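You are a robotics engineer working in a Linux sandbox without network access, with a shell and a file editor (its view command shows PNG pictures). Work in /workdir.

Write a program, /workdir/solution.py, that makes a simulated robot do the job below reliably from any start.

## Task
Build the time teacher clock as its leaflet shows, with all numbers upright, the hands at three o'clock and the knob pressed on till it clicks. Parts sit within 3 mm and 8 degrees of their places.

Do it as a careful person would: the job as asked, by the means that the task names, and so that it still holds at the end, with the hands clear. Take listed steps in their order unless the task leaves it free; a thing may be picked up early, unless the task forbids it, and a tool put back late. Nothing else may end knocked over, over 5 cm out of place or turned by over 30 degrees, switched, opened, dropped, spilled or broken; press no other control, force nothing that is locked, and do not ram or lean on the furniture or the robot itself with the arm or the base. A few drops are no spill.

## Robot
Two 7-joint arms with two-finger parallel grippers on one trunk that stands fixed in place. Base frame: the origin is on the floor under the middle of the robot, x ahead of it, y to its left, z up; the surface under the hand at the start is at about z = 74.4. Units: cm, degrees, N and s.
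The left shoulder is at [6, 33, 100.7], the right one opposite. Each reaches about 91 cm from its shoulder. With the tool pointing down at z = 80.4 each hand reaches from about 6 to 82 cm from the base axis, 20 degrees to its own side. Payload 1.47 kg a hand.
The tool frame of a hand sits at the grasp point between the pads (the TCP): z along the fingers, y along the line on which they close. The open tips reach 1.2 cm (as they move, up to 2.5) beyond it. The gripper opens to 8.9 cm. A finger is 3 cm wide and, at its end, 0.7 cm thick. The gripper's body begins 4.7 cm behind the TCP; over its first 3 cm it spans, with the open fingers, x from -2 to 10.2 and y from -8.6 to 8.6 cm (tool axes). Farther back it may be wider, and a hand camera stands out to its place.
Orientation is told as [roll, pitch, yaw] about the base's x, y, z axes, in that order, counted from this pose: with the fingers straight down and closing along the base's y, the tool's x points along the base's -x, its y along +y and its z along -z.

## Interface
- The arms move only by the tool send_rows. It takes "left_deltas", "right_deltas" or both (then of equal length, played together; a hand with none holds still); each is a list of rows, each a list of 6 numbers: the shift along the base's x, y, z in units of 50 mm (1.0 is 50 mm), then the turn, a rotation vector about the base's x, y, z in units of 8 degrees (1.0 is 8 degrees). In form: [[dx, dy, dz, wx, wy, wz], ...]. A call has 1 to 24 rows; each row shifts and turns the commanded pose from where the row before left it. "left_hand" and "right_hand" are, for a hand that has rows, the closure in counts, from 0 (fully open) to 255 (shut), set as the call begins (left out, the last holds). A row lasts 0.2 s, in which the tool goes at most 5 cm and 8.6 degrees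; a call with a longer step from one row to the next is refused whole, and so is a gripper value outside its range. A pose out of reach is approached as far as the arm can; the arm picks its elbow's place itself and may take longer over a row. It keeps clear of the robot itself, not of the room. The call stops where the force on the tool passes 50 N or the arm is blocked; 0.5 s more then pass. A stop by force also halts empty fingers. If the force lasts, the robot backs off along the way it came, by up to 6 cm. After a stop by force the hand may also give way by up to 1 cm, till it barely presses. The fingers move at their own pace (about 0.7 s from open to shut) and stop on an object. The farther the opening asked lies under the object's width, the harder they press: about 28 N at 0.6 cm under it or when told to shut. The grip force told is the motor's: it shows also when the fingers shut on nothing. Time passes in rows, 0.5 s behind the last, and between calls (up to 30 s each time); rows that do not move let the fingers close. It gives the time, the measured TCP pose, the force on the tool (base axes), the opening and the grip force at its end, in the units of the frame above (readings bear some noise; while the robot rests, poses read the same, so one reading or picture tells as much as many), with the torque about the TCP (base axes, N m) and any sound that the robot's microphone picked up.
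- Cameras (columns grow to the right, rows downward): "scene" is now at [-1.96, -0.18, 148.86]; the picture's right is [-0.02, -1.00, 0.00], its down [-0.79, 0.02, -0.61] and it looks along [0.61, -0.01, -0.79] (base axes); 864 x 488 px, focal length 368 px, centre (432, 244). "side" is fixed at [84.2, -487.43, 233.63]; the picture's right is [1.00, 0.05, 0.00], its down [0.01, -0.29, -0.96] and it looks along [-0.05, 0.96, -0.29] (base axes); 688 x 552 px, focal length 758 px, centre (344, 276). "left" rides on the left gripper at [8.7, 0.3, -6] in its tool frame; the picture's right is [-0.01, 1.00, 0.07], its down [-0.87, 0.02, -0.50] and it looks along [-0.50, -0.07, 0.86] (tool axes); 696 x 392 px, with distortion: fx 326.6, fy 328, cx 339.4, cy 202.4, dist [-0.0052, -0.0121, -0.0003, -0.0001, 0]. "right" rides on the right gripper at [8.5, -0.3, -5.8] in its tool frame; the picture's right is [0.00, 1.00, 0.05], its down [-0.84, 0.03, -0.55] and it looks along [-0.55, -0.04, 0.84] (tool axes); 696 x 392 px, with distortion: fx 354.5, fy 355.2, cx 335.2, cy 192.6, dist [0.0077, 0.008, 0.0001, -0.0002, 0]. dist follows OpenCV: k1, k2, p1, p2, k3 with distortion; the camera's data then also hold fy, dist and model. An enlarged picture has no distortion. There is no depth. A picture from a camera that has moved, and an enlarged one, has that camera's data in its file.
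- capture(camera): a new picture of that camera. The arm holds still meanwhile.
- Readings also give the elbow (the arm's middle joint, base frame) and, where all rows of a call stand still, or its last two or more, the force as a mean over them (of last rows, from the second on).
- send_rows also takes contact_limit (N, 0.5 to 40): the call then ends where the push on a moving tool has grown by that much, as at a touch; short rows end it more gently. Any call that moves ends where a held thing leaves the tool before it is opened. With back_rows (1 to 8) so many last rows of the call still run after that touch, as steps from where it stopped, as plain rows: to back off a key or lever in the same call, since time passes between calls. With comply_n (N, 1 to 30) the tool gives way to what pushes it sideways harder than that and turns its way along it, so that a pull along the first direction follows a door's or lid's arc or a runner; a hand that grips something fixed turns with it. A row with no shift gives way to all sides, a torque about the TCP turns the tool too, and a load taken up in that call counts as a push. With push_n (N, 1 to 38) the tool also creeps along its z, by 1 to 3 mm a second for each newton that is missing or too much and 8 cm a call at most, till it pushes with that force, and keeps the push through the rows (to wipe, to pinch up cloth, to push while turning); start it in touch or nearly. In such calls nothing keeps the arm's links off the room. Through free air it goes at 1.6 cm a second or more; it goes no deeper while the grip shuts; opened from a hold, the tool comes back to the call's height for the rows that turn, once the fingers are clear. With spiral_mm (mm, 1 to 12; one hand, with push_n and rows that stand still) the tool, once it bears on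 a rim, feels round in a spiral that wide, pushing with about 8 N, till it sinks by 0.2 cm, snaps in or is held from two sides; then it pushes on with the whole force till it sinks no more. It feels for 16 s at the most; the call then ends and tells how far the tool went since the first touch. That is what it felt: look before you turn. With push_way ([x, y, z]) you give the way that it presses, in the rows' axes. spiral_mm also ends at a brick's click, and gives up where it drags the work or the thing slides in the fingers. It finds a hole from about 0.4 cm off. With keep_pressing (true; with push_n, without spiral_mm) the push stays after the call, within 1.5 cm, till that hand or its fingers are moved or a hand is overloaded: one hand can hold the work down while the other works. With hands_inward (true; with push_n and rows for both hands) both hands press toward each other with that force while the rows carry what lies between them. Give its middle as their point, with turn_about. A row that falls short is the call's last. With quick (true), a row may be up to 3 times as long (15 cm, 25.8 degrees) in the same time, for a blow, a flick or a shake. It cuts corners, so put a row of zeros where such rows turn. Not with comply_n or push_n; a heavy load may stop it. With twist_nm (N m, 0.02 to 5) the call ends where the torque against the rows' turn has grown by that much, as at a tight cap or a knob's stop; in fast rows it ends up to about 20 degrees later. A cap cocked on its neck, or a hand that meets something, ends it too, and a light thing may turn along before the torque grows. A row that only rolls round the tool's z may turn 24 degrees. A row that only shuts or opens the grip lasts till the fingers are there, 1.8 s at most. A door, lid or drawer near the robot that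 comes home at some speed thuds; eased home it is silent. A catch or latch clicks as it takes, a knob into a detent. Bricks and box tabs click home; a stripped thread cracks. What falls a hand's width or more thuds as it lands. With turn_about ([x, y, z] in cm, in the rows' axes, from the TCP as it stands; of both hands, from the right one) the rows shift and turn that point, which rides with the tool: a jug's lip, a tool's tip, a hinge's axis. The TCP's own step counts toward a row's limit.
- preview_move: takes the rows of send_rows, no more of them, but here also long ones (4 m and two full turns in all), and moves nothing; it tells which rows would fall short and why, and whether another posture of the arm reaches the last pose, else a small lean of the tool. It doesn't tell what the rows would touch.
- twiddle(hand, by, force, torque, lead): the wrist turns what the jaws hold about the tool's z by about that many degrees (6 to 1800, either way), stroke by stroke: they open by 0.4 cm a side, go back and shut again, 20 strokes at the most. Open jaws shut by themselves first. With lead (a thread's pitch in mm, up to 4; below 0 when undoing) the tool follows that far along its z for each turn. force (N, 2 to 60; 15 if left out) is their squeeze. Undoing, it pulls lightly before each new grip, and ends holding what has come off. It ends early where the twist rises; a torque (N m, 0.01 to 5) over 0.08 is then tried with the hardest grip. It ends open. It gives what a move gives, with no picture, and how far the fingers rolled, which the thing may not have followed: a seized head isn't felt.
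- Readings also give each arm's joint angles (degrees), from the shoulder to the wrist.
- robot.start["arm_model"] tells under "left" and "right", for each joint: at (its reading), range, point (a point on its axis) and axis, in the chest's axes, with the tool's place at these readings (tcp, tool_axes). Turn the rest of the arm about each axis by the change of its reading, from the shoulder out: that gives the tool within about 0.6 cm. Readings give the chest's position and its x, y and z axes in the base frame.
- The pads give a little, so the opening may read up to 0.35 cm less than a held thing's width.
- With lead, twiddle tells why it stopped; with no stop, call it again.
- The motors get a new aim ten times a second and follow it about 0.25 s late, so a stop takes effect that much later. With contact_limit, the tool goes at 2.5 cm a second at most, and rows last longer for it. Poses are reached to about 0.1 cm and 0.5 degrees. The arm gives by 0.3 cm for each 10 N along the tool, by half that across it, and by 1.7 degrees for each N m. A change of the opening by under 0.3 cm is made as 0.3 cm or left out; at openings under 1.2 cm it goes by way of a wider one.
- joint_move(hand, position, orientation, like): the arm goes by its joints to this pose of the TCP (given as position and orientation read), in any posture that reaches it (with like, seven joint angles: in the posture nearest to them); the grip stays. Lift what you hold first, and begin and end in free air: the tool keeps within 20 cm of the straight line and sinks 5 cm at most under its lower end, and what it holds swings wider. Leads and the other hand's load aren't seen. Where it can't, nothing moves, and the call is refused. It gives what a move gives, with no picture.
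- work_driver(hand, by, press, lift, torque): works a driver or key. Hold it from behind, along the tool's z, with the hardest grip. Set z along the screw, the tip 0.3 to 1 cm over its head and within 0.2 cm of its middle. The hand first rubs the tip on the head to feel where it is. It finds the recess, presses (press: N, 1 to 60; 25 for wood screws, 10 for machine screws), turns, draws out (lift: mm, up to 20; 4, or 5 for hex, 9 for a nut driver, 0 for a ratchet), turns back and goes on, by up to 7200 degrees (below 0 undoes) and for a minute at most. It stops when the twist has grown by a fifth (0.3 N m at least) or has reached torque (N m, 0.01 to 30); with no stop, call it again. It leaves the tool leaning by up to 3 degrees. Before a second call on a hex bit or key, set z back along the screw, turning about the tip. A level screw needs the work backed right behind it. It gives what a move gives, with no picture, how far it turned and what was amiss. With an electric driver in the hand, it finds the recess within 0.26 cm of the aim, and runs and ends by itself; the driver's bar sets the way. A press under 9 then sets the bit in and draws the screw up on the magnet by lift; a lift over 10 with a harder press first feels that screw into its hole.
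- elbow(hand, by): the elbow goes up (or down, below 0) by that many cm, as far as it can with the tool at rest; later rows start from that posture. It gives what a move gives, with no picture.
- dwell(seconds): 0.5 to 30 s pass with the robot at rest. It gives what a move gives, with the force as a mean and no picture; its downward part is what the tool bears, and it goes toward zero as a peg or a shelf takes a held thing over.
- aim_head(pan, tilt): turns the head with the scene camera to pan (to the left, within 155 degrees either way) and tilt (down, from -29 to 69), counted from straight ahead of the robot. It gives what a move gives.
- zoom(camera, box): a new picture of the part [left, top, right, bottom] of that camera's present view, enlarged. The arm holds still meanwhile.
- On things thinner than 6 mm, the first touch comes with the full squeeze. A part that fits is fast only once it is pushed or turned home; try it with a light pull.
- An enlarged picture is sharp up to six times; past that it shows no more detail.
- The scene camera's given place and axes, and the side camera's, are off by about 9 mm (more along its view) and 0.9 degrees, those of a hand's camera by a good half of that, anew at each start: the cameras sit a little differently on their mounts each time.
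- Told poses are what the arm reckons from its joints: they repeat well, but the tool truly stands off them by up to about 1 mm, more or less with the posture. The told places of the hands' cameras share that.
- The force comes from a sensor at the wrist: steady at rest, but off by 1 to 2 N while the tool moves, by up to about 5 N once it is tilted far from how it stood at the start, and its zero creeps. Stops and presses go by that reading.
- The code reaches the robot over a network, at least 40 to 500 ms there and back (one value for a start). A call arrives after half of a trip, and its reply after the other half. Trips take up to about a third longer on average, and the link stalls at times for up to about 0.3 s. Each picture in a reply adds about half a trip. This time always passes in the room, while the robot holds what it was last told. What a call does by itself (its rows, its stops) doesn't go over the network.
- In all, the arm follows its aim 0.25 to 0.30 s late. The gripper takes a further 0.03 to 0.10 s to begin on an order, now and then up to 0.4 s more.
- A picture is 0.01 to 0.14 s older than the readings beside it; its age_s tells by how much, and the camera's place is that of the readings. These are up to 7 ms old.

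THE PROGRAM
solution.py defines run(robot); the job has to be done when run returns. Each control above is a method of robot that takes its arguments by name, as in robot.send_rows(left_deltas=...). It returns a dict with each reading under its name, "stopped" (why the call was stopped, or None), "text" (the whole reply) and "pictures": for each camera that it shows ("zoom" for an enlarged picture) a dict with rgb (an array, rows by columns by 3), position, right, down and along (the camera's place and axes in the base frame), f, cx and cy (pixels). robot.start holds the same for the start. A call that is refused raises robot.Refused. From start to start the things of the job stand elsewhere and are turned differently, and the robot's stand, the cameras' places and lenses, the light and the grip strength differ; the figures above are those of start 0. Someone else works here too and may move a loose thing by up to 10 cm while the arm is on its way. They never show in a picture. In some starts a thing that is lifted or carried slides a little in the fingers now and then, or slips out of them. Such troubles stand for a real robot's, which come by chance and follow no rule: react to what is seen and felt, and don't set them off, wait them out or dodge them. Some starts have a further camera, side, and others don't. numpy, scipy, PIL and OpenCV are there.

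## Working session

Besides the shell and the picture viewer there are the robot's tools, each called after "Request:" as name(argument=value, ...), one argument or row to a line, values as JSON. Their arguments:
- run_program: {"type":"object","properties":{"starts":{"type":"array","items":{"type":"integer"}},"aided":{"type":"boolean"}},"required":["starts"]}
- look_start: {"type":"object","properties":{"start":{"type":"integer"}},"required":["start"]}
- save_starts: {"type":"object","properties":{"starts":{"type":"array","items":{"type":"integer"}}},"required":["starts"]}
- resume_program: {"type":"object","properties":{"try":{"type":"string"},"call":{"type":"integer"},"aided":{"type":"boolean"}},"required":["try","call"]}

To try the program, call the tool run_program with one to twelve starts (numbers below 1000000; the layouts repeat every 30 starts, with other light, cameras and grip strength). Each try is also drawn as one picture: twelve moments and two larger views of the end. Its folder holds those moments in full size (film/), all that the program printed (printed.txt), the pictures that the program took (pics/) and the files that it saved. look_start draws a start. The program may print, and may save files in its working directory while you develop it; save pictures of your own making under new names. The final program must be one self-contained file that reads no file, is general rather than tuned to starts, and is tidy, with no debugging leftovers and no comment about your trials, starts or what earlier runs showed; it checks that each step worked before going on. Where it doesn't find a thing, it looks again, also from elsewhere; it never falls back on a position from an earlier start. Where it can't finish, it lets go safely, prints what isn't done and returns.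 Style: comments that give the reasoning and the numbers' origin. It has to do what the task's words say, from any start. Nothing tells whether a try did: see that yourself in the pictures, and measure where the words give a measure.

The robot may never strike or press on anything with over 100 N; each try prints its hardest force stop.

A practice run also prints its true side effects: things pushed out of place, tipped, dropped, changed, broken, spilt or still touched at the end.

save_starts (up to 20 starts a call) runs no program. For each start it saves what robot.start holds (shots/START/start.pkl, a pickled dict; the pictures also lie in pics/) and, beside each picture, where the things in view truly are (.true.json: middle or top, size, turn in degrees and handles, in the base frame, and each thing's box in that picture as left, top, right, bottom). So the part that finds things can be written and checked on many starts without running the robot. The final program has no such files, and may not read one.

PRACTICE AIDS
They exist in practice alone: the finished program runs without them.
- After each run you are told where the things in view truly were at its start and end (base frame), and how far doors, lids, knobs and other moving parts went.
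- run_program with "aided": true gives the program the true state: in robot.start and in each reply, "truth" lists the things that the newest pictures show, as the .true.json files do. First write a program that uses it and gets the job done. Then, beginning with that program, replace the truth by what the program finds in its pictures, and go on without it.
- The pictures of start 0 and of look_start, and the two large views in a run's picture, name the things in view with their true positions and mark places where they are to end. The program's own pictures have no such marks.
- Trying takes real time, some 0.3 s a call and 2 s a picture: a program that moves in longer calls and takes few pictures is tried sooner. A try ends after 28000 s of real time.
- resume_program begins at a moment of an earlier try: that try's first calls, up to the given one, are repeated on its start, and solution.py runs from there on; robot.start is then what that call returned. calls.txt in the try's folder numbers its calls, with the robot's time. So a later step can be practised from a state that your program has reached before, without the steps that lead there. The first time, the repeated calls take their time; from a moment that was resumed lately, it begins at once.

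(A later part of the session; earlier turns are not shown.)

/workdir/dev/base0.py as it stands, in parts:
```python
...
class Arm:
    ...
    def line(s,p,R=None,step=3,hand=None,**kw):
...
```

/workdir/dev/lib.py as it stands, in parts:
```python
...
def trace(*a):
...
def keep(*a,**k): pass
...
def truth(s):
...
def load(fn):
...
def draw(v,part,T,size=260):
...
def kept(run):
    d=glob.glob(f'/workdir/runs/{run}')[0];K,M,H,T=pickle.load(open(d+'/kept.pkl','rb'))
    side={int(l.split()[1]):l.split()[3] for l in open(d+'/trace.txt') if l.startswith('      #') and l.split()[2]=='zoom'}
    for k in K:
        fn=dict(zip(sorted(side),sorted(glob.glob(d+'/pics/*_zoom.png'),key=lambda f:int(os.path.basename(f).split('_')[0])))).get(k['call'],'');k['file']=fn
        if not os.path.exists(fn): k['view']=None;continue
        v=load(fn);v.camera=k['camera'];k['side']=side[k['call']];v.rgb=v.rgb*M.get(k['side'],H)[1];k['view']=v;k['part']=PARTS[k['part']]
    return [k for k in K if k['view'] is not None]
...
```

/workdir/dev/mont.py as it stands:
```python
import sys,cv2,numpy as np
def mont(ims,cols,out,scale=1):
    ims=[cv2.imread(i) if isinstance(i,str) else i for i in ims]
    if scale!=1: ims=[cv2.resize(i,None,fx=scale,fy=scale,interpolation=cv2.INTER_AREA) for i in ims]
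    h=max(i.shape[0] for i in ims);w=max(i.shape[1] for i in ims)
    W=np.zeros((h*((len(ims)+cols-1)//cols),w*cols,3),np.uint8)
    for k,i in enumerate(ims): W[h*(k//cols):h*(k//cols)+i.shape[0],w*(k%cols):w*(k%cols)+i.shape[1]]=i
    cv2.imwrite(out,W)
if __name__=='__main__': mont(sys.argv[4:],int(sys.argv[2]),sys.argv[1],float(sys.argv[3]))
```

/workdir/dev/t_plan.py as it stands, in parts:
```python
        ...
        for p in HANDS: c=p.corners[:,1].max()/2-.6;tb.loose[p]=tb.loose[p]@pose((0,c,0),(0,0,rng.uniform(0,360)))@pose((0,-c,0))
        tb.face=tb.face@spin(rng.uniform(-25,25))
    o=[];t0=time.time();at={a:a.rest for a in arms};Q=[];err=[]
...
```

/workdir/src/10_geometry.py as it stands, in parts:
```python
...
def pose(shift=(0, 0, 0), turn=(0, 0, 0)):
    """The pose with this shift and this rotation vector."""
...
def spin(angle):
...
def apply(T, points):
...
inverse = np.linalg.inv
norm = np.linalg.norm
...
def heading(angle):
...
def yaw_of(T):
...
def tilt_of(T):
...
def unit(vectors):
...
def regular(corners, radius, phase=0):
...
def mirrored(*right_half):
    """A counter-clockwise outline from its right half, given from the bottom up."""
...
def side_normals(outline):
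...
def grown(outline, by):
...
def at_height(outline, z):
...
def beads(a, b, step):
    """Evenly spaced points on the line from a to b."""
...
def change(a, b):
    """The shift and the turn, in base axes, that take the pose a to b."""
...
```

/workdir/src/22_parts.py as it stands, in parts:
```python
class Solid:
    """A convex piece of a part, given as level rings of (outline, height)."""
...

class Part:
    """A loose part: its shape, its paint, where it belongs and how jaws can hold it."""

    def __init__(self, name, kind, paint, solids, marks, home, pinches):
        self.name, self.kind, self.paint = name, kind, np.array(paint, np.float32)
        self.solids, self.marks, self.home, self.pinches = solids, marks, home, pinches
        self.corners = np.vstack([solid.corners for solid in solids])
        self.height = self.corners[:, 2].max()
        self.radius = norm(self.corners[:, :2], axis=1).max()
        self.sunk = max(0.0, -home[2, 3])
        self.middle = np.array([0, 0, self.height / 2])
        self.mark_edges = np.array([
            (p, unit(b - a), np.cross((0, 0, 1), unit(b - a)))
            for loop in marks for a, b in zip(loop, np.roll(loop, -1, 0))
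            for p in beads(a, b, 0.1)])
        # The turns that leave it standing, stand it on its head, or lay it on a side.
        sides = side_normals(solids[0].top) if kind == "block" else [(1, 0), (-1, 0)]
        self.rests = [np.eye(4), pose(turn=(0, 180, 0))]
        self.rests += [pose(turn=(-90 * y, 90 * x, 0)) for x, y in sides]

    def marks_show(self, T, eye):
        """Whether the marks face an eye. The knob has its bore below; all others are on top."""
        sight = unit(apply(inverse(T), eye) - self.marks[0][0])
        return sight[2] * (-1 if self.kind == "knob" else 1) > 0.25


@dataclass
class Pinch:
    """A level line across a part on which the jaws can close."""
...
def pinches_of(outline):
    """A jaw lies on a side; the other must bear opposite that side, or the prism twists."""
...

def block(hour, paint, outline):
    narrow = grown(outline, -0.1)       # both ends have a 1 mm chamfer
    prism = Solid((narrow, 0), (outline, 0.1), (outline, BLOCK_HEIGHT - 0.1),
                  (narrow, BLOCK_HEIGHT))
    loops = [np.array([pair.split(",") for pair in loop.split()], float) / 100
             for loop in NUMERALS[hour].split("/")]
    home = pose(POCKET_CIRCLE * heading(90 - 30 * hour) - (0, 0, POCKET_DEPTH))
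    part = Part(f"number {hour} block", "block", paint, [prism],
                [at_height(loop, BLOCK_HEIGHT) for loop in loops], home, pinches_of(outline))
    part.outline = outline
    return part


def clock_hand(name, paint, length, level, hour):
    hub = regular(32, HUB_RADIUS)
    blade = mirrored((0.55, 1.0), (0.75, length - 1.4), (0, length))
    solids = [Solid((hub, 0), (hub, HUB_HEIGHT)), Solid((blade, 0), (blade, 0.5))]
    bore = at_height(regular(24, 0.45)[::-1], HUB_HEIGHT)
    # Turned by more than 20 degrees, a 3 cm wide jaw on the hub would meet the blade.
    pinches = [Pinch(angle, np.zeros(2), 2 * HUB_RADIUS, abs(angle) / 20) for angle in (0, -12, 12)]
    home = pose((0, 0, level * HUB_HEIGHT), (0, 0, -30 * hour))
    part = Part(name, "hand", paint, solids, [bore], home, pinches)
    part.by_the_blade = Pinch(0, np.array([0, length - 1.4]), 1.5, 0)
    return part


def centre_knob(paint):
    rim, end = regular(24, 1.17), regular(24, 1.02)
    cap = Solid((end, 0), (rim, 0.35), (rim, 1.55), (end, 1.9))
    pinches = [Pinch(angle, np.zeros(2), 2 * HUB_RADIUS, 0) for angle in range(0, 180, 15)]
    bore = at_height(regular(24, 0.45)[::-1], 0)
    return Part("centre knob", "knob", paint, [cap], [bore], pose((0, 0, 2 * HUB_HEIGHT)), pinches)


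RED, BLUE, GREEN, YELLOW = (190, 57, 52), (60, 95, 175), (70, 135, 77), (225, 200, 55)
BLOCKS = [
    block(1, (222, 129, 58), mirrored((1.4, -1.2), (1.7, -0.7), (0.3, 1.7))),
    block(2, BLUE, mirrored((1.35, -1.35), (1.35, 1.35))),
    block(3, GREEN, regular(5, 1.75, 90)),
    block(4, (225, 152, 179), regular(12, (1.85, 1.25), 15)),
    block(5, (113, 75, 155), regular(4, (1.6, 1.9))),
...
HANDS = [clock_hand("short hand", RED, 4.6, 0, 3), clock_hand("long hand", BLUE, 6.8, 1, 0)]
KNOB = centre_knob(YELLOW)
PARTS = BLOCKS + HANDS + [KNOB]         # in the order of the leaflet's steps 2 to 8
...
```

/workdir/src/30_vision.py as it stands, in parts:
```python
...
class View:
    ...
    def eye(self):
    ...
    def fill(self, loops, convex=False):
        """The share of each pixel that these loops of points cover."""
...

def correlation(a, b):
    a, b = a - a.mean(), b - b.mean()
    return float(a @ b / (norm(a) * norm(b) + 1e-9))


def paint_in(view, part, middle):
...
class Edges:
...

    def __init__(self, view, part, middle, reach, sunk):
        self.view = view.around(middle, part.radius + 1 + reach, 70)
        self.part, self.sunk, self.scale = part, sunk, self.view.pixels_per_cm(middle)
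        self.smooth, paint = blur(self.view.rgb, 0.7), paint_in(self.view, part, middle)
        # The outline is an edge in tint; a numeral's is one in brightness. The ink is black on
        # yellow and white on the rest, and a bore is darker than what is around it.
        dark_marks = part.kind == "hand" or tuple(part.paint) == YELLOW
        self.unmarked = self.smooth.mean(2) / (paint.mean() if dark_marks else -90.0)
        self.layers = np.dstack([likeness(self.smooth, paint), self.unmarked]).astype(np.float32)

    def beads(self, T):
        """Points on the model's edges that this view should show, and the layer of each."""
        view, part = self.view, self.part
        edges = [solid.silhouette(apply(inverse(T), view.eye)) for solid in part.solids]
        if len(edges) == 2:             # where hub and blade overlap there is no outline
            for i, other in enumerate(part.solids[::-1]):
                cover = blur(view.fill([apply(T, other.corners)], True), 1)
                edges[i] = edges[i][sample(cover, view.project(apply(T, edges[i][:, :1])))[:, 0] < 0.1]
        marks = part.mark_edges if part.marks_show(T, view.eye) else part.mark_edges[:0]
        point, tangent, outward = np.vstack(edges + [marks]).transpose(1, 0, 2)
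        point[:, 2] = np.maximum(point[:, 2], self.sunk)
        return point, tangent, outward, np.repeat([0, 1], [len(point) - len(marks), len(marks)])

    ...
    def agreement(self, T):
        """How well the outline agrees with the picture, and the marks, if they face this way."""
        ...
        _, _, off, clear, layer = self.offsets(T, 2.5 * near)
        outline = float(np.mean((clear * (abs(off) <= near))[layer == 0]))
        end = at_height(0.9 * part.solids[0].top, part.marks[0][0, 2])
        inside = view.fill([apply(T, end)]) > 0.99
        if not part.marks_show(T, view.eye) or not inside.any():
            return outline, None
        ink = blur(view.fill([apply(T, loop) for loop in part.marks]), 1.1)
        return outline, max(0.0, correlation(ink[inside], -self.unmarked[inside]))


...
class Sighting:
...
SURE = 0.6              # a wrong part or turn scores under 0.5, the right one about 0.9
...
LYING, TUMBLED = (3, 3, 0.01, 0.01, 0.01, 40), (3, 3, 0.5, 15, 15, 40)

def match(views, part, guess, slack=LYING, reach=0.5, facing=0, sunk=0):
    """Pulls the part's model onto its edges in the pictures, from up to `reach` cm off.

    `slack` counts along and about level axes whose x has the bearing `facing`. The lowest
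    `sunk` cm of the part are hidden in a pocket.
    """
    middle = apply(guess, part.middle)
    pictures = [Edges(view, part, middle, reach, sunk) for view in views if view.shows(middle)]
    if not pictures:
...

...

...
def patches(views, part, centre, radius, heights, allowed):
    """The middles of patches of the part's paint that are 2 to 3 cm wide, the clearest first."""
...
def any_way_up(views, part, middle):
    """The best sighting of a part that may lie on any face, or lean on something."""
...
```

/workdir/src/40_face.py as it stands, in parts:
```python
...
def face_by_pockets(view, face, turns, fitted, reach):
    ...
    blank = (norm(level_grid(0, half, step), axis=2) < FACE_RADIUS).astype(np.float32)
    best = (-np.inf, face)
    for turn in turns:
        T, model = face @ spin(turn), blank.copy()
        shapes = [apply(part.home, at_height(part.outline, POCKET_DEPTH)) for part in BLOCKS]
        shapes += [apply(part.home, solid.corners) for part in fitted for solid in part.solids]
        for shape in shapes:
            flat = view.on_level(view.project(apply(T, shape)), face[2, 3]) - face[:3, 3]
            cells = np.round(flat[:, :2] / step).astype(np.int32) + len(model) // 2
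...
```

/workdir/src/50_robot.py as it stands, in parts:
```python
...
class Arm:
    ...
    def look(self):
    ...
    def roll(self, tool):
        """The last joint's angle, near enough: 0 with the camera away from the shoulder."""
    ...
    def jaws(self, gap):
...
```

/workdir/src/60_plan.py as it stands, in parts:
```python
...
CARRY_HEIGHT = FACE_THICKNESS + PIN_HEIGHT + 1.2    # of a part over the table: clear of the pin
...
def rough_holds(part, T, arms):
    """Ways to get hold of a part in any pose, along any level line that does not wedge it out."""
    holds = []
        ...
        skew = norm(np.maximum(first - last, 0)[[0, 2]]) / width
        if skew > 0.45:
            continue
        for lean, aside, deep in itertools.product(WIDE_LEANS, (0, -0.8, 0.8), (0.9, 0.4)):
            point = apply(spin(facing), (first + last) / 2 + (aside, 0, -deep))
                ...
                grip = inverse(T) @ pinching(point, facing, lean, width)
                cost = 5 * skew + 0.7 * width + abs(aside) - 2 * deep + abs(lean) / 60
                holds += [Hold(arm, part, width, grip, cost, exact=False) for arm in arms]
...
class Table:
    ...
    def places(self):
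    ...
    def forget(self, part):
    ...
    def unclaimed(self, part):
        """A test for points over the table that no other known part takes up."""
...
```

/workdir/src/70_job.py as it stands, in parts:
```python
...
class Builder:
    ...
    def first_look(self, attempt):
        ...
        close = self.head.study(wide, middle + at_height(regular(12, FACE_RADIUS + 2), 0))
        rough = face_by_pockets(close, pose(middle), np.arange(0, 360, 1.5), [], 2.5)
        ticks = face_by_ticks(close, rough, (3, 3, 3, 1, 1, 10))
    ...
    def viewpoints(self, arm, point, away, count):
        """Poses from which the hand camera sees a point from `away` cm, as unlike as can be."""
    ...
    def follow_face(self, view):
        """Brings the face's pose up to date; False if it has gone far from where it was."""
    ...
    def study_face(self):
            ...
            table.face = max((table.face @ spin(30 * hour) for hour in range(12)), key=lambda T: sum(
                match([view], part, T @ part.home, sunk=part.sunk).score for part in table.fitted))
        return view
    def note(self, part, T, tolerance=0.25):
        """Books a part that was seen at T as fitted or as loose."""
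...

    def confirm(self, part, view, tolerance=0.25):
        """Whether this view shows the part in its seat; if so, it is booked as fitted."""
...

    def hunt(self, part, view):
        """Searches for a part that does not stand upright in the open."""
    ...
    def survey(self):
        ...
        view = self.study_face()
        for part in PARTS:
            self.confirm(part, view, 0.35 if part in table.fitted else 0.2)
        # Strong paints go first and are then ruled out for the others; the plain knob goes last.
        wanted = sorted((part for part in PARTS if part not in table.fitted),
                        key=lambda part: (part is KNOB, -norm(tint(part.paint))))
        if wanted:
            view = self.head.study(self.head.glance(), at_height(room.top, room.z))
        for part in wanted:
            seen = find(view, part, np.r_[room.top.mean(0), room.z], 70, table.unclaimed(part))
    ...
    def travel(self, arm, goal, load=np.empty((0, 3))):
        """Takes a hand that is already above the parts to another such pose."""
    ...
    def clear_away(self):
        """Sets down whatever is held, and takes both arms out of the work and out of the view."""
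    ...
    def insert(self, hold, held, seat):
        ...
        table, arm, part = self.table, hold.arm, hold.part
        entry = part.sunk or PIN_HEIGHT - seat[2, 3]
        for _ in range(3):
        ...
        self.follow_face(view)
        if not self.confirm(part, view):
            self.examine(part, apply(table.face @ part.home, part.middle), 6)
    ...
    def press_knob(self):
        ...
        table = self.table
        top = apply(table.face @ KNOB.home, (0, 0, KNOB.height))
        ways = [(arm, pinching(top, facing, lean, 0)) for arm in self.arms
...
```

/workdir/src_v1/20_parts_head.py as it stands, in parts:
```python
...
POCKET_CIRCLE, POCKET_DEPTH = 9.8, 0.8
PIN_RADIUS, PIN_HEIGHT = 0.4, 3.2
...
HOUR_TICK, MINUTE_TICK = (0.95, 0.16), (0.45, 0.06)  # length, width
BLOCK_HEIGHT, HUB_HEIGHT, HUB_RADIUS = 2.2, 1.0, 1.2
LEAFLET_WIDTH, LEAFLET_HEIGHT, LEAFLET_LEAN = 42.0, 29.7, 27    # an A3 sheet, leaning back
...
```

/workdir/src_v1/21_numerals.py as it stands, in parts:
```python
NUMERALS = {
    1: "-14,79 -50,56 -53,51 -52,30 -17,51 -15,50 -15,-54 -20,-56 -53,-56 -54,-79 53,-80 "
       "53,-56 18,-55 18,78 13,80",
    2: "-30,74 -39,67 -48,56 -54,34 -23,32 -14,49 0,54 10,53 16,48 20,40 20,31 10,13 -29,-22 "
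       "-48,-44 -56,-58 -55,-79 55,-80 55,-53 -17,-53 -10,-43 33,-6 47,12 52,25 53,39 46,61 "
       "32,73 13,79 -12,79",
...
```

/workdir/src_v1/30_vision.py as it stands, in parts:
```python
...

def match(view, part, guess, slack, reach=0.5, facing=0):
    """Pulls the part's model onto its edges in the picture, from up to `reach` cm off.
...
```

```bash
cd /workdir && cat > dev/sum.py <<'E'
import sys,re,glob
import numpy as np
def nums(l): return [float(x) for x in re.findall(r'-?\d+\.\d*(?:e-?\d+)?|-?\d+',l)]
for d in sorted(sum([glob.glob(f'/workdir/runs/{a}') for a in sys.argv[1:]],[]),key=lambda d:(d.split('_')[0],int(d.split('start')[1]))):
    print('==',d.split('/')[-1]);cur='';call=0;out=[];mf=0;lows={}
    for l in open(d+'/trace.txt'):
        t=re.sub(r' +',' ',l.strip()).replace('[ ','[').replace(' ]',']').replace('array','')
        if l.startswith('      #'):
            call=int(t.split()[1])
            m=re.search(r' F (\[.*?\])',t)
            if m and cur!='centre knob':
                f=np.linalg.norm(eval(m[1]))
                if f>14: out.append(f'#{call} FORCE {f:.0f}')
            if 'heard' in t and 'snap' not in t or 'refused' in t: out.append(f'#{call} '+t[-110:])
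            continue
        if re.match(r'(number|short|long|centre)',l): cur=t;continue
        n=nums(t);show=True
        if t.startswith('face'): show=len(n)==5 and (np.hypot(n[1],n[2])>.35 or abs(n[4])>1.5 or n[0]<14)
        elif t.startswith('cal '): show=False
        elif t.startswith('calibrated'): show=n[-1]>.6
        elif t.startswith('survey'): show=n[-1]<.62
        elif t.startswith('confirm'): show=(.2<n[-4]<.55 and cur) or (n[-4]>.3 and cur and (np.hypot(n[-3],n[-2])>.2 or abs(n[-1])>3.5 and 'knob' not in t))
        elif t.startswith('plan'): show='RESCUE' in t
        elif t.startswith('look'): show=n[0]<.75 or np.hypot(n[1],n[2])>.6
        elif t.startswith('grip'): show=abs(n[0]-n[1])>.15
        elif t.startswith('jaws'): show=n[0]<.55 or max(map(abs,n[1:4]))>.17 or max(map(abs,n[4:]))>3
        elif t.startswith('sunk'): show=n[2]>.3
        elif t.startswith('touch'): show=not -.4<n[0]<-.1
        elif t.startswith('press'): show='snap' in t
        if show: out.append(f'#{call} {cur.split()[1] if cur[:1]=="n" else cur[:5]}: '+re.sub(r'(?<!\d)0\.','.',t).replace('number ','').replace(' block','')[:170])
    print('\n'.join(out))
E
python3 dev/sum.py '017*'
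```

```text
== 017_start0
#74 1: TROUBLE the face is not where it was
#102 1: jaws .85 [.08 .01 -.25 -. .34 -.02]
#139 3: jaws .78 [-.18 -. -.22 .01 -.4 -.]
#142 3: sunk [-.05 -.09 1.28 -.31 .17 .31] .4
#142 3: TROUBLE the 3 has slipped
#194 5: sunk [-.03 -.07 .55 .24 .09 .2] -.1
#195 5: rubbed [.05 -.04 -.03 .06 -.16 -.04] [-.5, 2.5, 5.2]
#231 7: jaws .85 [-.1 -. -.25 -. -.78 -.01]
#233 7: sunk [.04 .02 .37 -.19 -.36 .27] .0
#234 7: rubbed [.08 -. -.19 . -.4 .17] [-3.6, -1.0, 5.5]
#299 10: jaws .7 [-.23 .01 -.2 -. -.62 .01]
#301 10: sunk [-.06 .03 .53 .25 .24 .06] -.4
#302 10: rubbed [-.09 -.05 -.16 .27 .34 .16] [-4.3, .0, 2.8]
#335 12: jaws .84 [-.01 .01 .09 -. -4.33 .]
#355 short: jaws .82 [-.03 . -. . -.71 5.33]
#398 centr: sunk [.01 -.03 1.06 -.32 -.6 -.18] -.5
#399 centr: rubbed [-.04 -.02 .36 -.3 .01 -.08] [-5.5, -1.4, 7.1]
#406 centr: knob [.08 . .14 .27 .07 .2]
#408 centr: press 20 [.11 -.01 -.01 .51 -.52 .2] [-4.7, -1.6, 18.1] snap
#413 centr: confirm centre knob .82 [-.25 .04 1.38]
== 017_start2
#102 2: sunk [.02 .04 .57 -.07 -.1 .22] .0
#103 2: rubbed [.05 -.01 -.04 -.15 .2 .02] [-2.5, -3.0, 4.8]
#156 5: sunk [.02 -.09 .56 . -.12 -.01] -.2
#157 5: rubbed [-.02 -.13 -.02 .12 -.28 -.01] [.3, 2.5, 5.0]
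#171 6: TROUBLE the right arm was stopped (right hand): the held thing left the tool; the commanded pose is now the measured one
#174 6: confirm 4 .73 [.01 -.1 5.93]
#184 6: survey 6 [71.6 15.4 73.4] -12 .34
#196 6: examine 6 [65.1 -1.9 75.4] .72 (([64.12, -2.55, 74.87]), 90, -65)
#196 6: plan left lean -15 cost .69 [68. 9.] ('RESCUE', '6', 32)
#225 6: examine 6 [67. 9. 75.3] .92 (([67.94, 9.42, 73.47]), 1, 149)
#387 long : jaws .72 [-.05 .01 -.03 -. .91 6.43]
#398 centr: look .73 [.35 .05 -6.44]
#406 centr: jaws .49 [.01 -. -.39 . . .]
#415 centr: knob [.04 .02 .12 -.22 .01 .]
#417 centr: press 20 [.07 . -. -.56 -.37 .] [-4.2, 3.9, 18.4] snap
#422 centr: confirm short hand .39 [.03 .03 .56]
#422 centr: confirm centre knob .85 [-.21 -. 4.9]
== 017_start8
#42 : TROUBLE the right camera does not make out the face
#107 1: jaws .89 [-.14 .01 -.24 -.01 -1.05 -.02]
#110 1: sunk [-.1 .01 .35 .18 -.34 .11] .3
#111 1: rubbed [-.07 .03 -.22 .27 -.37 .14] [-4.2, .6, 5.5]
#128 2: jaws .79 [.02 .02 -.44 -. -2.62 .01]
#131 2: sunk [.03 -.06 .51 .19 .02 -.01] .2
#132 2: rubbed [-.02 -.06 .46 .11 -.1 -.03] [-3.3, .7, 5.3]
#151 3: sunk [-.01 -.05 .51 -.01 -.01 .06] .1
#152 3: rubbed [.05 .01 -.05 -.01 -.15 .17] [-3.2, 2.5, 5.2]
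#188 5: sunk [-.07 -.02 .41 -.05 .16 .23] .2
#189 5: rubbed [.01 -.08 -.13 -.04 .02 .13] [-3.0, -2.7, 6.4]
#212 7: plan left lean 45 cost .94 [73. 42.] ('RESCUE', '7', 0)
#218 7: look .71 [.14 -.03 .53]
#242 7: examine 7 [73. 42. 75.9] .79 (([73.03, 42.05, 74.74]), 1, -128)
#253 7: jaws .55 [-.26 -. -.18 -. -.66 -.01]
#256 7: sunk [-.02 -.13 .43 .16 .03 -.06] .3
#257 7: rubbed [-.02 -.11 .04 .06 .01 -.06] [.6, -2.7, .3]
#275 8: jaws .54 [.07 .01 -.04 -.01 -.34 -.]
#295 9: sunk [.02 -.02 .59 .21 -.05 -.06] .5
#296 9: rubbed [. -.09 -.03 .22 -.15 -.06] [-4.4, .1, 7.0]
#305 10: look .73 [.05 -.07 -.43]
#312 10: jaws .75 [-.13 . -.18 -. -1.64 -.]
#315 10: sunk [-.01 -.04 .52 -.16 -.27 -.08] .2
#316 10: rubbed [-.02 -.05 .5 .02 -.14 .01] [-5.5, 1.0, 5.7]
#317 10: rubbed [.03 -.1 -.18 -.06 -.25 -.08] [-1.5, -.6, 2.3]
#346 11: jaws .79 [-.05 .01 -.39 . -1.43 .02]
#349 11: sunk [-.01 .1 .55 -.03 -.23 -.02] .3
#350 11: rubbed [-.03 .08 .51 -.14 -.32 -.13] [-2.9, .7, 4.2]
#351 11: rubbed [.03 -.03 -.13 -.07 -.53 -.12] [1.1, -.1, 2.8]
#369 12: sunk [.02 -.05 .52 -.34 .19 .17] .3
#370 12: rubbed [.02 . -.05 -.34 .05 .09] [-3.8, 1.7, 5.4]
#386 short: TROUBLE the right arm did not arrive (stopped in row 3 (right hand): the held thing left the tool; the commanded pose is now the measured one)
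#448 long : jaws .64 [.01 .01 -.02 . .83 3.38]
#478 centr: knob [.05 -.01 .14 -.05 .09 .1]
#480 centr: press 20 [.07 -.03 .03 -.32 -.65 .2] [-4.9, 1.4, 19.0] snap
#485 centr: confirm centre knob .86 [-.21 -.05 3.6]
== 017_start15
#107 3: sunk [.09 .07 .57 -.17 -. -.08] .2
#108 3: rubbed [.1 . -.06 -.23 .08 -.08] [-.9, -2.0, 4.4]
#124 4: jaws .51 [.08 -. -.05 . -.72 .]
#141 5: jaws .7 [-.29 -.01 -.19 .01 .23 .02]
#143 5: sunk [-.02 -.13 .4 -.1 -.18 -.02] -.3
#144 5: rubbed [-.02 -.13 .39 -.24 -.17 -.02] [-1.2, .2, 4.7]
#192 8: grip 2.24 3.05 .1
#196 8: look .91 [4.14 4.99 -.89]
#300 short: jaws .82 [-.02 -. -.01 . .31 7.68]
#333 centr: look .67 [.44 -.05 -15.37]
#354 centr: knob [.02 .03 .08 -.2 .35 -.]
#356 centr: press 20 [.16 .12 -.05 .1 -.17 -.] [-3.3, -2.3, 18.5] snap
#361 centr: confirm centre knob .84 [-.24 .01 -7.07]
```

```bash
cd /workdir && cp -r src src_v2; cd dev && cat > t_tmp.py <<'E'
from lib import *
ims=[]
for r in (0,2,8,15):
    K=[k for k in kept(f'017_start{r}') if k['part'] is KNOB]
    K=[k for k in K if k['call']>=[j for j in K if j['tag']=='pick'][-1]['call']]
    ims+=[draw(k['view'],KNOB,k['pose'],300) for k in K[:3]]
mont(ims[0::3]+ims[1::3]+ims[2::3],4,'/workdir/pics/a.png')
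E
python3 t_tmp.py
```

```text
(no output)
```

View /workdir/pics/a.png

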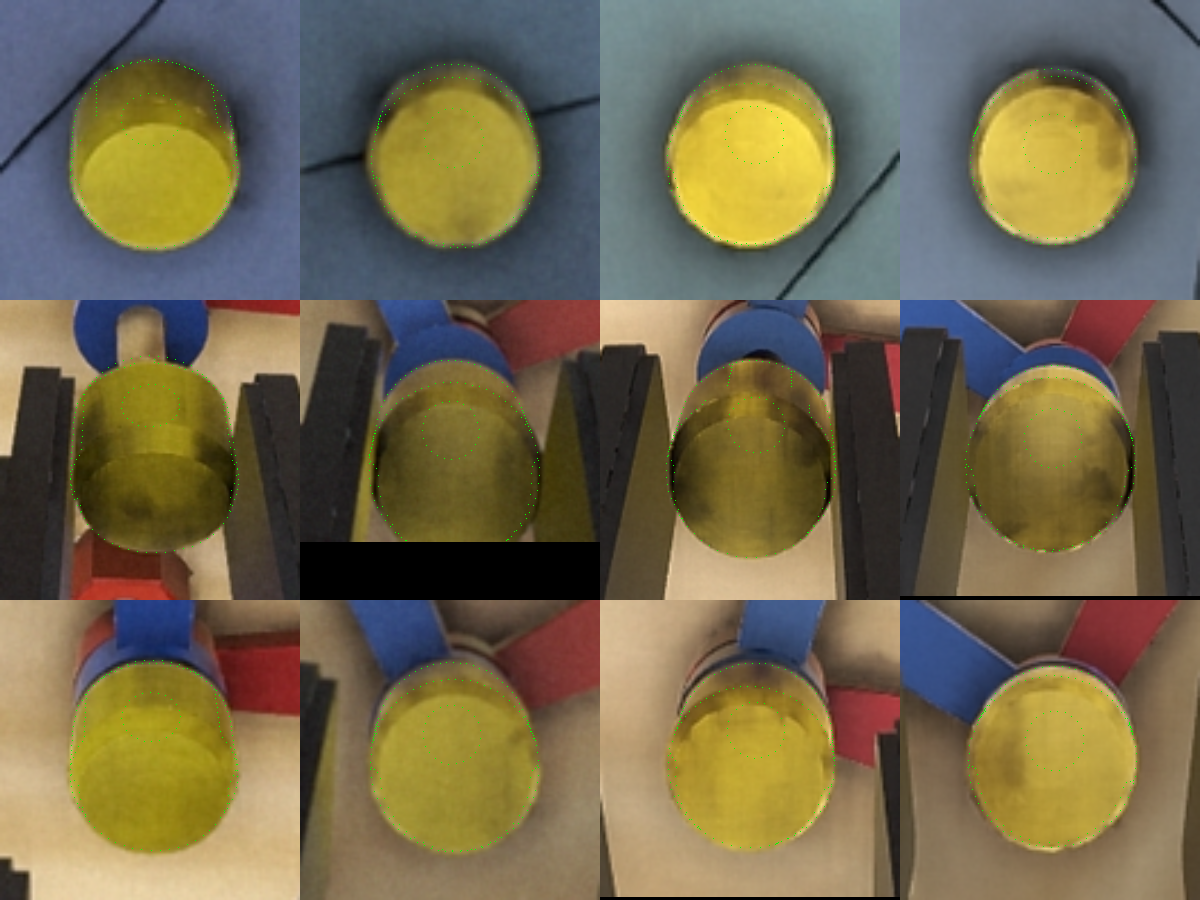

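```bash
cd /workdir/dev && python3 - <<'E'
from lib import *
print([truth(s)['centre knob'] for s in (0,1)])
ims=[]
for r in (0,2,8,15):
    d=f'/workdir/runs/017_start{r}';K,M,H,T=pickle.load(open(d+'/kept.pkl','rb'))
    fs=sorted(glob.glob(d+'/pics/*_zoom.png'),key=lambda f:int(os.path.basename(f).split('_')[0]))
    v=load(fs[-1]);v.camera=v.camera@H[0];face=T[1]
    for p in (KNOB,HANDS[0]): ims.append(draw(v,p,face@p.home,300))
    print(r,[ (change(face@p.home,match([v],p,face@p.home,sunk=p.sunk).pose)[0]).round(2) for p in PARTS])
mont(ims[0::2]+ims[1::2],4,'/workdir/pics/a.png')
E
grep -h confirm ../runs/017*/trace.txt | grep -e hand -e knob | awk '{print $2,$4}' | sort | awk '{a[$1]=a[$1]" "$2} END{for(k in a) print k,a[k]}'
```

```text
[{'name': 'centre knob', 'centre': [55.3, 6.1, 75.4], 'size': [2.4, 2.4, 1.9], 'yaw': 26.0, 'tilt': 0, 'foot_top_z': [74.4, 76.3], 'box': [290, 171, 314, 198]}, {'name': 'centre knob', 'centre': [67.9, -8.1, 75.2], 'size': [2.4, 2.4, 1.9], 'yaw': -151.0, 'tilt': 0, 'foot_top_z': [74.2, 76.1], 'box': [129, 274, 152, 294]}]
0 [np.float64(-0.1), np.float64(0.01), np.float64(-0.03), np.float64(-0.0), np.float64(0.01), np.float64(-0.04), np.float64(-0.01), np.float64(-0.02), np.float64(-0.03), np.float64(-0.05), np.float64(0.01), np.float64(-0.01), np.float64(0.06), np.float64(0.07), np.float64(-0.24)]
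2 [np.float64(0.01), np.float64(0.0), np.float64(-0.1), np.float64(0.03), np.float64(-0.02), np.float64(0.06), np.float64(0.05), np.float64(0.04), np.float64(-0.01), np.float64(0.04), np.float64(0.05), np.float64(-0.09), np.float64(0.02), np.float64(-0.01), np.float64(-0.21)]
8 [np.float64(0.0), np.float64(-0.14), np.float64(0.02), np.float64(0.01), np.float64(0.08), np.float64(-0.02), np.float64(-0.12), np.float64(-0.04), np.float64(0.06), np.float64(0.01), np.float64(-0.03), np.float64(0.02), np.float64(0.01), np.float64(0.01), np.float64(-0.22)]
15 [np.float64(0.04), np.float64(0.01), np.float64(0.02), np.float64(-0.01), np.float64(0.03), np.float64(-0.04), np.float64(-0.03), np.float64(0.04), np.float64(0.03), np.float64(0.04), np.float64(-0.04), np.float64(-0.09), np.float64(-0.0), np.float64(0.03), np.float64(-0.24)]
centre  0.03 0.06 0.06 0.1 0.1 0.1 0.11 0.18 0.69 0.8 0.81 0.82 0.84 0.85 0.85 0.86
short  0.0 0.0 0.0 0.0 0.0 0.0 0.0 0.01 0.39 0.65 0.72 0.74 0.75 0.81 0.82 0.83
long  0.0 0.0 0.0 0.0 0.0 0.0 0.0 0.0 0.56 0.6 0.63 0.65 0.7 0.74 0.81 0.84
```

View /workdir/pics/a.png

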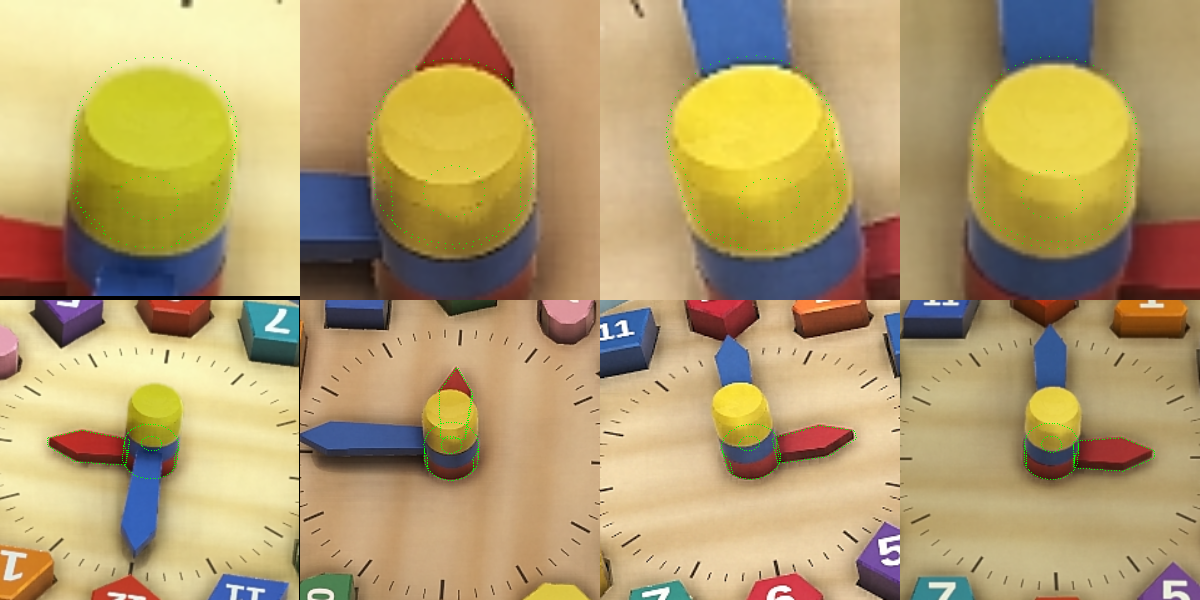

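```bash
cd /workdir && cat > ed.py <<'E'
def sub(f,*pairs):
    import glob
    f=glob.glob(f'/workdir/src/{f}*')[0];s=open(f).read()
    for a,b in zip(pairs[::2],pairs[1::2]):
        if isinstance(a,tuple):
            i=s.index(a[0]);j=s.index(a[1],i+1) if a[1] else len(s);s=s[:i]+b+s[j:]
        else:
            assert a in s,a
            s=s.replace(a,b)
    open(f,'w').write(s)
E
python3 - <<'E'
from ed import sub
sub('22',('class Part:','@dataclass'),'''class Shape:
    """What something looks like: convex solids in one paint, with level loops of marks."""

    def __init__(self, kind, paint, solids, marks=()):
        self.kind, self.paint = kind, np.array(paint, np.float32)
        self.solids, self.marks = solids, marks
        self.corners = np.vstack([solid.corners for solid in solids])
        heights = solids[0].corners[:, 2]
        self.middle = np.r_[solids[0].top.mean(0), (heights.min() + heights.max()) / 2]
        self.radius = norm((self.corners - self.middle)[:, :2], axis=1).max()
        self.mark_edges = np.array([
            (p, unit(b - a), np.cross((0, 0, 1), unit(b - a)))
            for loop in marks for a, b in zip(loop, np.roll(loop, -1, 0))
            for p in beads(a, b, 0.1)]).reshape(-1, 3, 3)

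    def marks_show(self, T, eye):
        """Whether the marks face an eye. The knob has its bore below; all others are on top."""
        if not self.marks:
            return False
        sight = unit(apply(inverse(T), eye) - self.marks[0][0])
        return sight[2] * (-1 if self.kind == "knob" else 1) > 0.25


class Part(Shape):
    """A part, with where it belongs, how jaws can hold it and what shows of it once it is home."""

    def __init__(self, name, kind, paint, solids, marks, home, pinches, visible=None):
        super().__init__(kind, paint, solids, marks)
        self.name, self.home, self.pinches, self.visible = name, home, pinches, visible or self
        # The turns that leave it standing, stand it on its head, or lay it on a side.
        sides = side_normals(solids[0].top) if kind == "block" else [(1, 0), (-1, 0)]
        self.rests = [np.eye(4), pose(turn=(0, 180, 0))]
        self.rests += [pose(turn=(-90 * y, 90 * x, 0)) for x, y in sides]


''',('def block(','RED, BLUE'),'''def block(hour, paint, outline):
    narrow = grown(outline, -0.1)       # both ends have a 1 mm chamfer
    upper = (outline, BLOCK_HEIGHT - 0.1), (narrow, BLOCK_HEIGHT)
    numeral = [at_height(np.array([pair.split(",") for pair in loop.split()], float) / 100,
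                         BLOCK_HEIGHT) for loop in NUMERALS[hour].split("/")]
    return Part(f"number {hour} block", "block", paint,
                [Solid((narrow, 0), (outline, 0.1), *upper)], numeral,
                home=pose(POCKET_CIRCLE * heading(90 - 30 * hour) - (0, 0, POCKET_DEPTH)),
                pinches=pinches_of(outline),
                visible=Shape("block", paint, [Solid((outline, POCKET_DEPTH), *upper)], numeral))


def clock_hand(name, paint, length, level, hour):
    outline = mirrored((0.55, 1.0), (0.75, length - 1.4), (0, length))
    hub, blade = Solid((HUB, 0), (HUB, HUB_HEIGHT)), Solid((outline, 0), (outline, 0.5))
    # Turned by more than 20 degrees, a 3 cm wide jaw on the hub would meet the blade.
    pinches = [Pinch(angle, np.zeros(2), 2 * HUB_RADIUS, abs(angle) / 20) for angle in (0, -12, 12)]
    part = Part(name, "hand", paint, [hub, blade], [at_height(BORE, HUB_HEIGHT)],
                home=pose((0, 0, level * HUB_HEIGHT), (0, 0, -30 * hour)), pinches=pinches,
                visible=Shape("hand", paint, [blade]))
    part.by_the_blade = Pinch(0, np.array([0, length - 1.4]), 1.5, 0)
    return part


def centre_knob(paint):
    cap = Solid((HUB, 0), (HUB, 1.45), (grown(HUB, -0.2), KNOB_HEIGHT))
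    pinches = [Pinch(angle, np.zeros(2), 2 * HUB_RADIUS, 0) for angle in range(0, 180, 15)]
    return Part("centre knob", "knob", paint, [cap], [at_height(BORE, 0)],
                home=pose((0, 0, 2 * HUB_HEIGHT)), pinches=pinches)


HUB, BORE = regular(28, HUB_RADIUS), regular(24, 0.45)[::-1]
''','BLOCK_HEIGHT, HUB_HEIGHT, HUB_RADIUS = 2.2, 1.0, 1.2','BLOCK_HEIGHT, KNOB_HEIGHT, HUB_HEIGHT, HUB_RADIUS = 2.2, 1.9, 1.0, 1.2')
sub('40','''        shapes = [apply(part.home, at_height(part.outline, POCKET_DEPTH)) for part in BLOCKS]
        shapes += [apply(part.home, solid.corners) for part in fitted for solid in part.solids]
        for shape in shapes:
''','''        for shape in shapes:
''','''    best = (-np.inf, face)
    for turn in turns:
''','''    stumps = [apply(part.home, part.visible.corners) for part in BLOCKS]
    shapes = [stump[stump[:, 2] < 0.1] for stump in stumps]
    shapes += [apply(seat, part.visible.corners) for part, seat in fitted.items()]
    best = (-np.inf, face)
    for turn in turns:
''')
sub('30','reach, sunk):','reach):','self.part, self.sunk, self.scale = part, sunk,','self.part, self.scale = part,','''        point[:, 2] = np.maximum(point[:, 2], self.sunk)
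''','','facing=0, sunk=0)','facing=0)',''' The lowest
    `sunk` cm of the part are hidden in a pocket.''','','reach, sunk) for','reach) for',
'''        end = at_height(0.9 * part.solids[0].top, part.marks[0][0, 2])
        inside = view.fill([apply(T, end)]) > 0.99
        if not part.marks_show(T, view.eye) or not inside.any():
            return outline, None
''','''        if not part.marks_show(T, view.eye):
            return outline, None
        end = at_height(0.9 * part.solids[0].top, part.marks[0][0, 2])
        inside = view.fill([apply(T, end)]) > 0.99
''','''def correlation(a, b):
    a, b = a - a.mean(), b - b.mean()
''','''def correlation(a, b):
    if len(a) < 20:
        return 0.0
    a, b = a - a.mean(), b - b.mean()
''')
sub('70',', 1.5), [], ',', 1.5), {}, ','match([view], part, T @ part.home, sunk=part.sunk)','match([view], part.visible, T @ part.home)',
'entry = part.sunk or PIN_HEIGHT - seat[2, 3]','entry = (0 if part.kind == "block" else PIN_HEIGHT) - seat[2, 3]','KNOB.height','KNOB_HEIGHT',
('    def confirm(','    def hunt('),'''    def confirm(self, part, views, tolerance=0.25):
        """Whether these views show the part in its seat; if so, it is booked as fitted."""
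        table, slack = self.table, LYING if len(views) == 1 else (3, 3, 0.5, 2, 2, 40)
        home = table.face @ part.home
        seen = match(views, part.visible, home, slack)
        if part.kind == "hand" and seen.score < SURE:
            seen = max(match(views, part.visible, home @ spin(turn), slack)
                       for turn in range(0, 360, 8))
        trace("  confirm", part.name, round(seen.score, 2), change(home, seen.pose).round(2)[[0, 1, 5]])  #DBG
        keep("home", part, views[-1], seen.pose)  #DBG
        table.forget(part)
        if seen.score > 0.5:
            self.note(part, seen.pose, tolerance)
        table.loose.pop(part, None)
        return part in table.fitted

    def examine(self, part, point, radius):
        """Looks from three sides for a part that may lie in any way; True if it is found."""
        table = self.table
        table.forget(part)
        arm, tools = max(((arm, self.viewpoints(arm, point, 21, 3)) for arm in self.arms),
                         key=lambda way: 100 * len(way[1]) - norm(point - way[0].shoulder))
        views = []
        for tool in tools:
            self.travel(arm, tool)
            arm.jaws(6)
            views.append(arm.look())
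            keep("exam", part, views[-1], pose(point))  #DBG
        if any(self.follow_face(view) for view in views) and self.confirm(part, views):
            return True
        ground, best = np.r_[point[:2], table.room.z], Sighting(None, 0.0)
        heights = np.arange(0.5, CARRY_HEIGHT, 0.3)
        for middle in patches(views, part, ground, radius, heights, table.unclaimed(part))[:4]:
            best = max(best, any_way_up(views, part, middle))
            if best.score > SURE:
                break
        trace("  examine", part.name, point.round(1), round(best.score, 2), best.pose is not None and (best.pose[:3, 3].round(2), round(tilt_of(best.pose)), round(yaw_of(best.pose))))  #DBG
        if best.score > (0.33 if part.kind == "block" else 0.5):
            self.note(part, best.pose)
            keep("found", part, views[-1], best.pose)  #DBG
        return part in table.places()

''',
'''        for part in PARTS:
            self.confirm(part, view, 0.35 if part in table.fitted else 0.2)
''','''        doubted = [part for part in list(table.fitted) if not self.confirm(part, [view], 0.35)]
        table.loose.clear()
        for part in doubted:    # it may only be hidden, as a hand is behind the knob
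            self.examine(part, apply(table.face @ part.home, part.middle), 4)
''','if part not in table.fitted),\n                        key','if part not in table.places()),\n                        key',
'''        if wanted:
            view =''','''        if wanted:
            self.clear_away()
            view =''','self.confirm(part, view):','self.confirm(part, [view]):')
sub('60','''        if skew > 0.45:
            continue
''','','cost = 5 * skew + 0.7','cost = 4 * min(skew, 0.5) + 0.7','along any level line that does not wedge it out."""','along any level line.\n\n    The best have contacts that face each other, on a narrow width, deep between the pads.\n    """')
E
cd dev; sed -i 's/        tb.face=tb.face@spin(rng.uniform(-25,25))/        tb.face=tb.face@spin(rng.uniform(-25,25))\n        for _ in range(200*(seed>=50)):\n            F=pose(rng.uniform(6,10)*heading(rng.uniform(-70,70)))@tb.face\n            if R.margin(raised(F,-1.5)[:3,3])>13.5 and min(norm(apply(T,p.corners)[:,:2]-F[:2,3],axis=1).min() for p,T in tb.loose.items())>13.3: tb.face=F;print("   moved",F[:2,3].round(),round(R.margin(F[:3,3])),end="");break/' t_plan.py
(for k in 2 3 4 5 6 7 8 9 10 11 12 13 14 15; do python3 t_plan.py $k 8 15; done > /tmp/p0.txt 2>&1 &) ; for k in 50 51 52 53; do python3 t_plan.py $k; done > /tmp/p1.txt 2>&1; sleep 5; cat /tmp/p0.txt | grep -e X -e N -e rror; grep moved /tmp/p1.txt | cut -c1-260
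```

```text
8 2s NOWAY the fingers cannot get at the number 10 block[90.9 20.2] l15>l15 0.02
8 2s NOWAY the fingers cannot get at the number 7 block[90.9 20.2] r37(3) 0.01
8 2s NOWAY the fingers cannot get at the number 2 block[90.9 20.2] 0.02
   moved [ 69. -11.] 140 2s l8>r15 l0>r15 l15>r0 0.02
   moved [53. -2.] 272 2s r30(4) 0.01
   moved [71.  9.] 163 2s r0>l0 l15>l8 r30(4) 0.02
   moved [66. -0.] 156 2s  0.02
   moved [72. 11.] 158 3s l30(4) l45(3)(3)>l8 r8>l8 r15>l22 r0>l0 0.02
   moved [62. -8.] 1515 2s r30(3)(5) 0.02
   moved [46. -9.] 2516 2s  0.01
   moved [68. -9.] 150 2s l8>r15 0.01
   moved [53.  1.] 272 2s r22(3) r30(3) 0.02
   moved [71. 11.] 163 2s r0>l8 r0>l22 r30(4) 0.02
   moved [66.  0.] 156 2s r0>l8 0.02
   moved [72. 11.] 158 3s l37(4) l22>l22 r8>l8 r8>l15 l54R(3)(3)>l30(4) r0>l0 0.02
   moved [63. -5.] 1515 2s l30(4) r30(5) 0.02
   moved [44. -5.] 2216 2s  0.0
   moved [ 67. -11.] 160 2s l37(3)(3) r37(4) 0.0
   moved [53.  2.] 272 2s  0.0
   moved [71. 11.] 163 2s r30(3) r0>l8 0.02
   moved [66.  5.] 156 2s r0>r8 r0>l0 0.02
   moved [72. 11.] 158 3s l30(4) l54R(3)>l22(4)(3) r0>l0 0.02
   moved [62. -4.] 1515 3s r45R(3)>r0(3) 0.02
   moved [49. -8.] 2716 2s  0.0
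   moved [ 68. -11.] 150 2s  0.01
   moved [50.  9.] 232 2s  0.0
   moved [72. 10.] 153 2s l37(3) r0>l22 r0>l8 r0>l30(3) 0.02
   moved [67. -3.] 146 2s l30(3)(4) 0.02
   moved [72.  9.] 148 2s l45(4)>l0 r8>l8 l22>l22(3) l30(3)(4) 0.01
   moved [62.  1.] 1515 2s r45R>r8(3) 0.02
   moved [45. -5.] 2316 2s  0.01Traceback (most recent call last):
  File "<stdin>", line 2, in <module>
  File "/workdir/ed.py", line 8, in sub
    assert a in s,a
           ^^^^^^
AssertionError: BLOCK_HEIGHT, HUB_HEIGHT, HUB_RADIUS = 2.2, 1.0, 1.2
```

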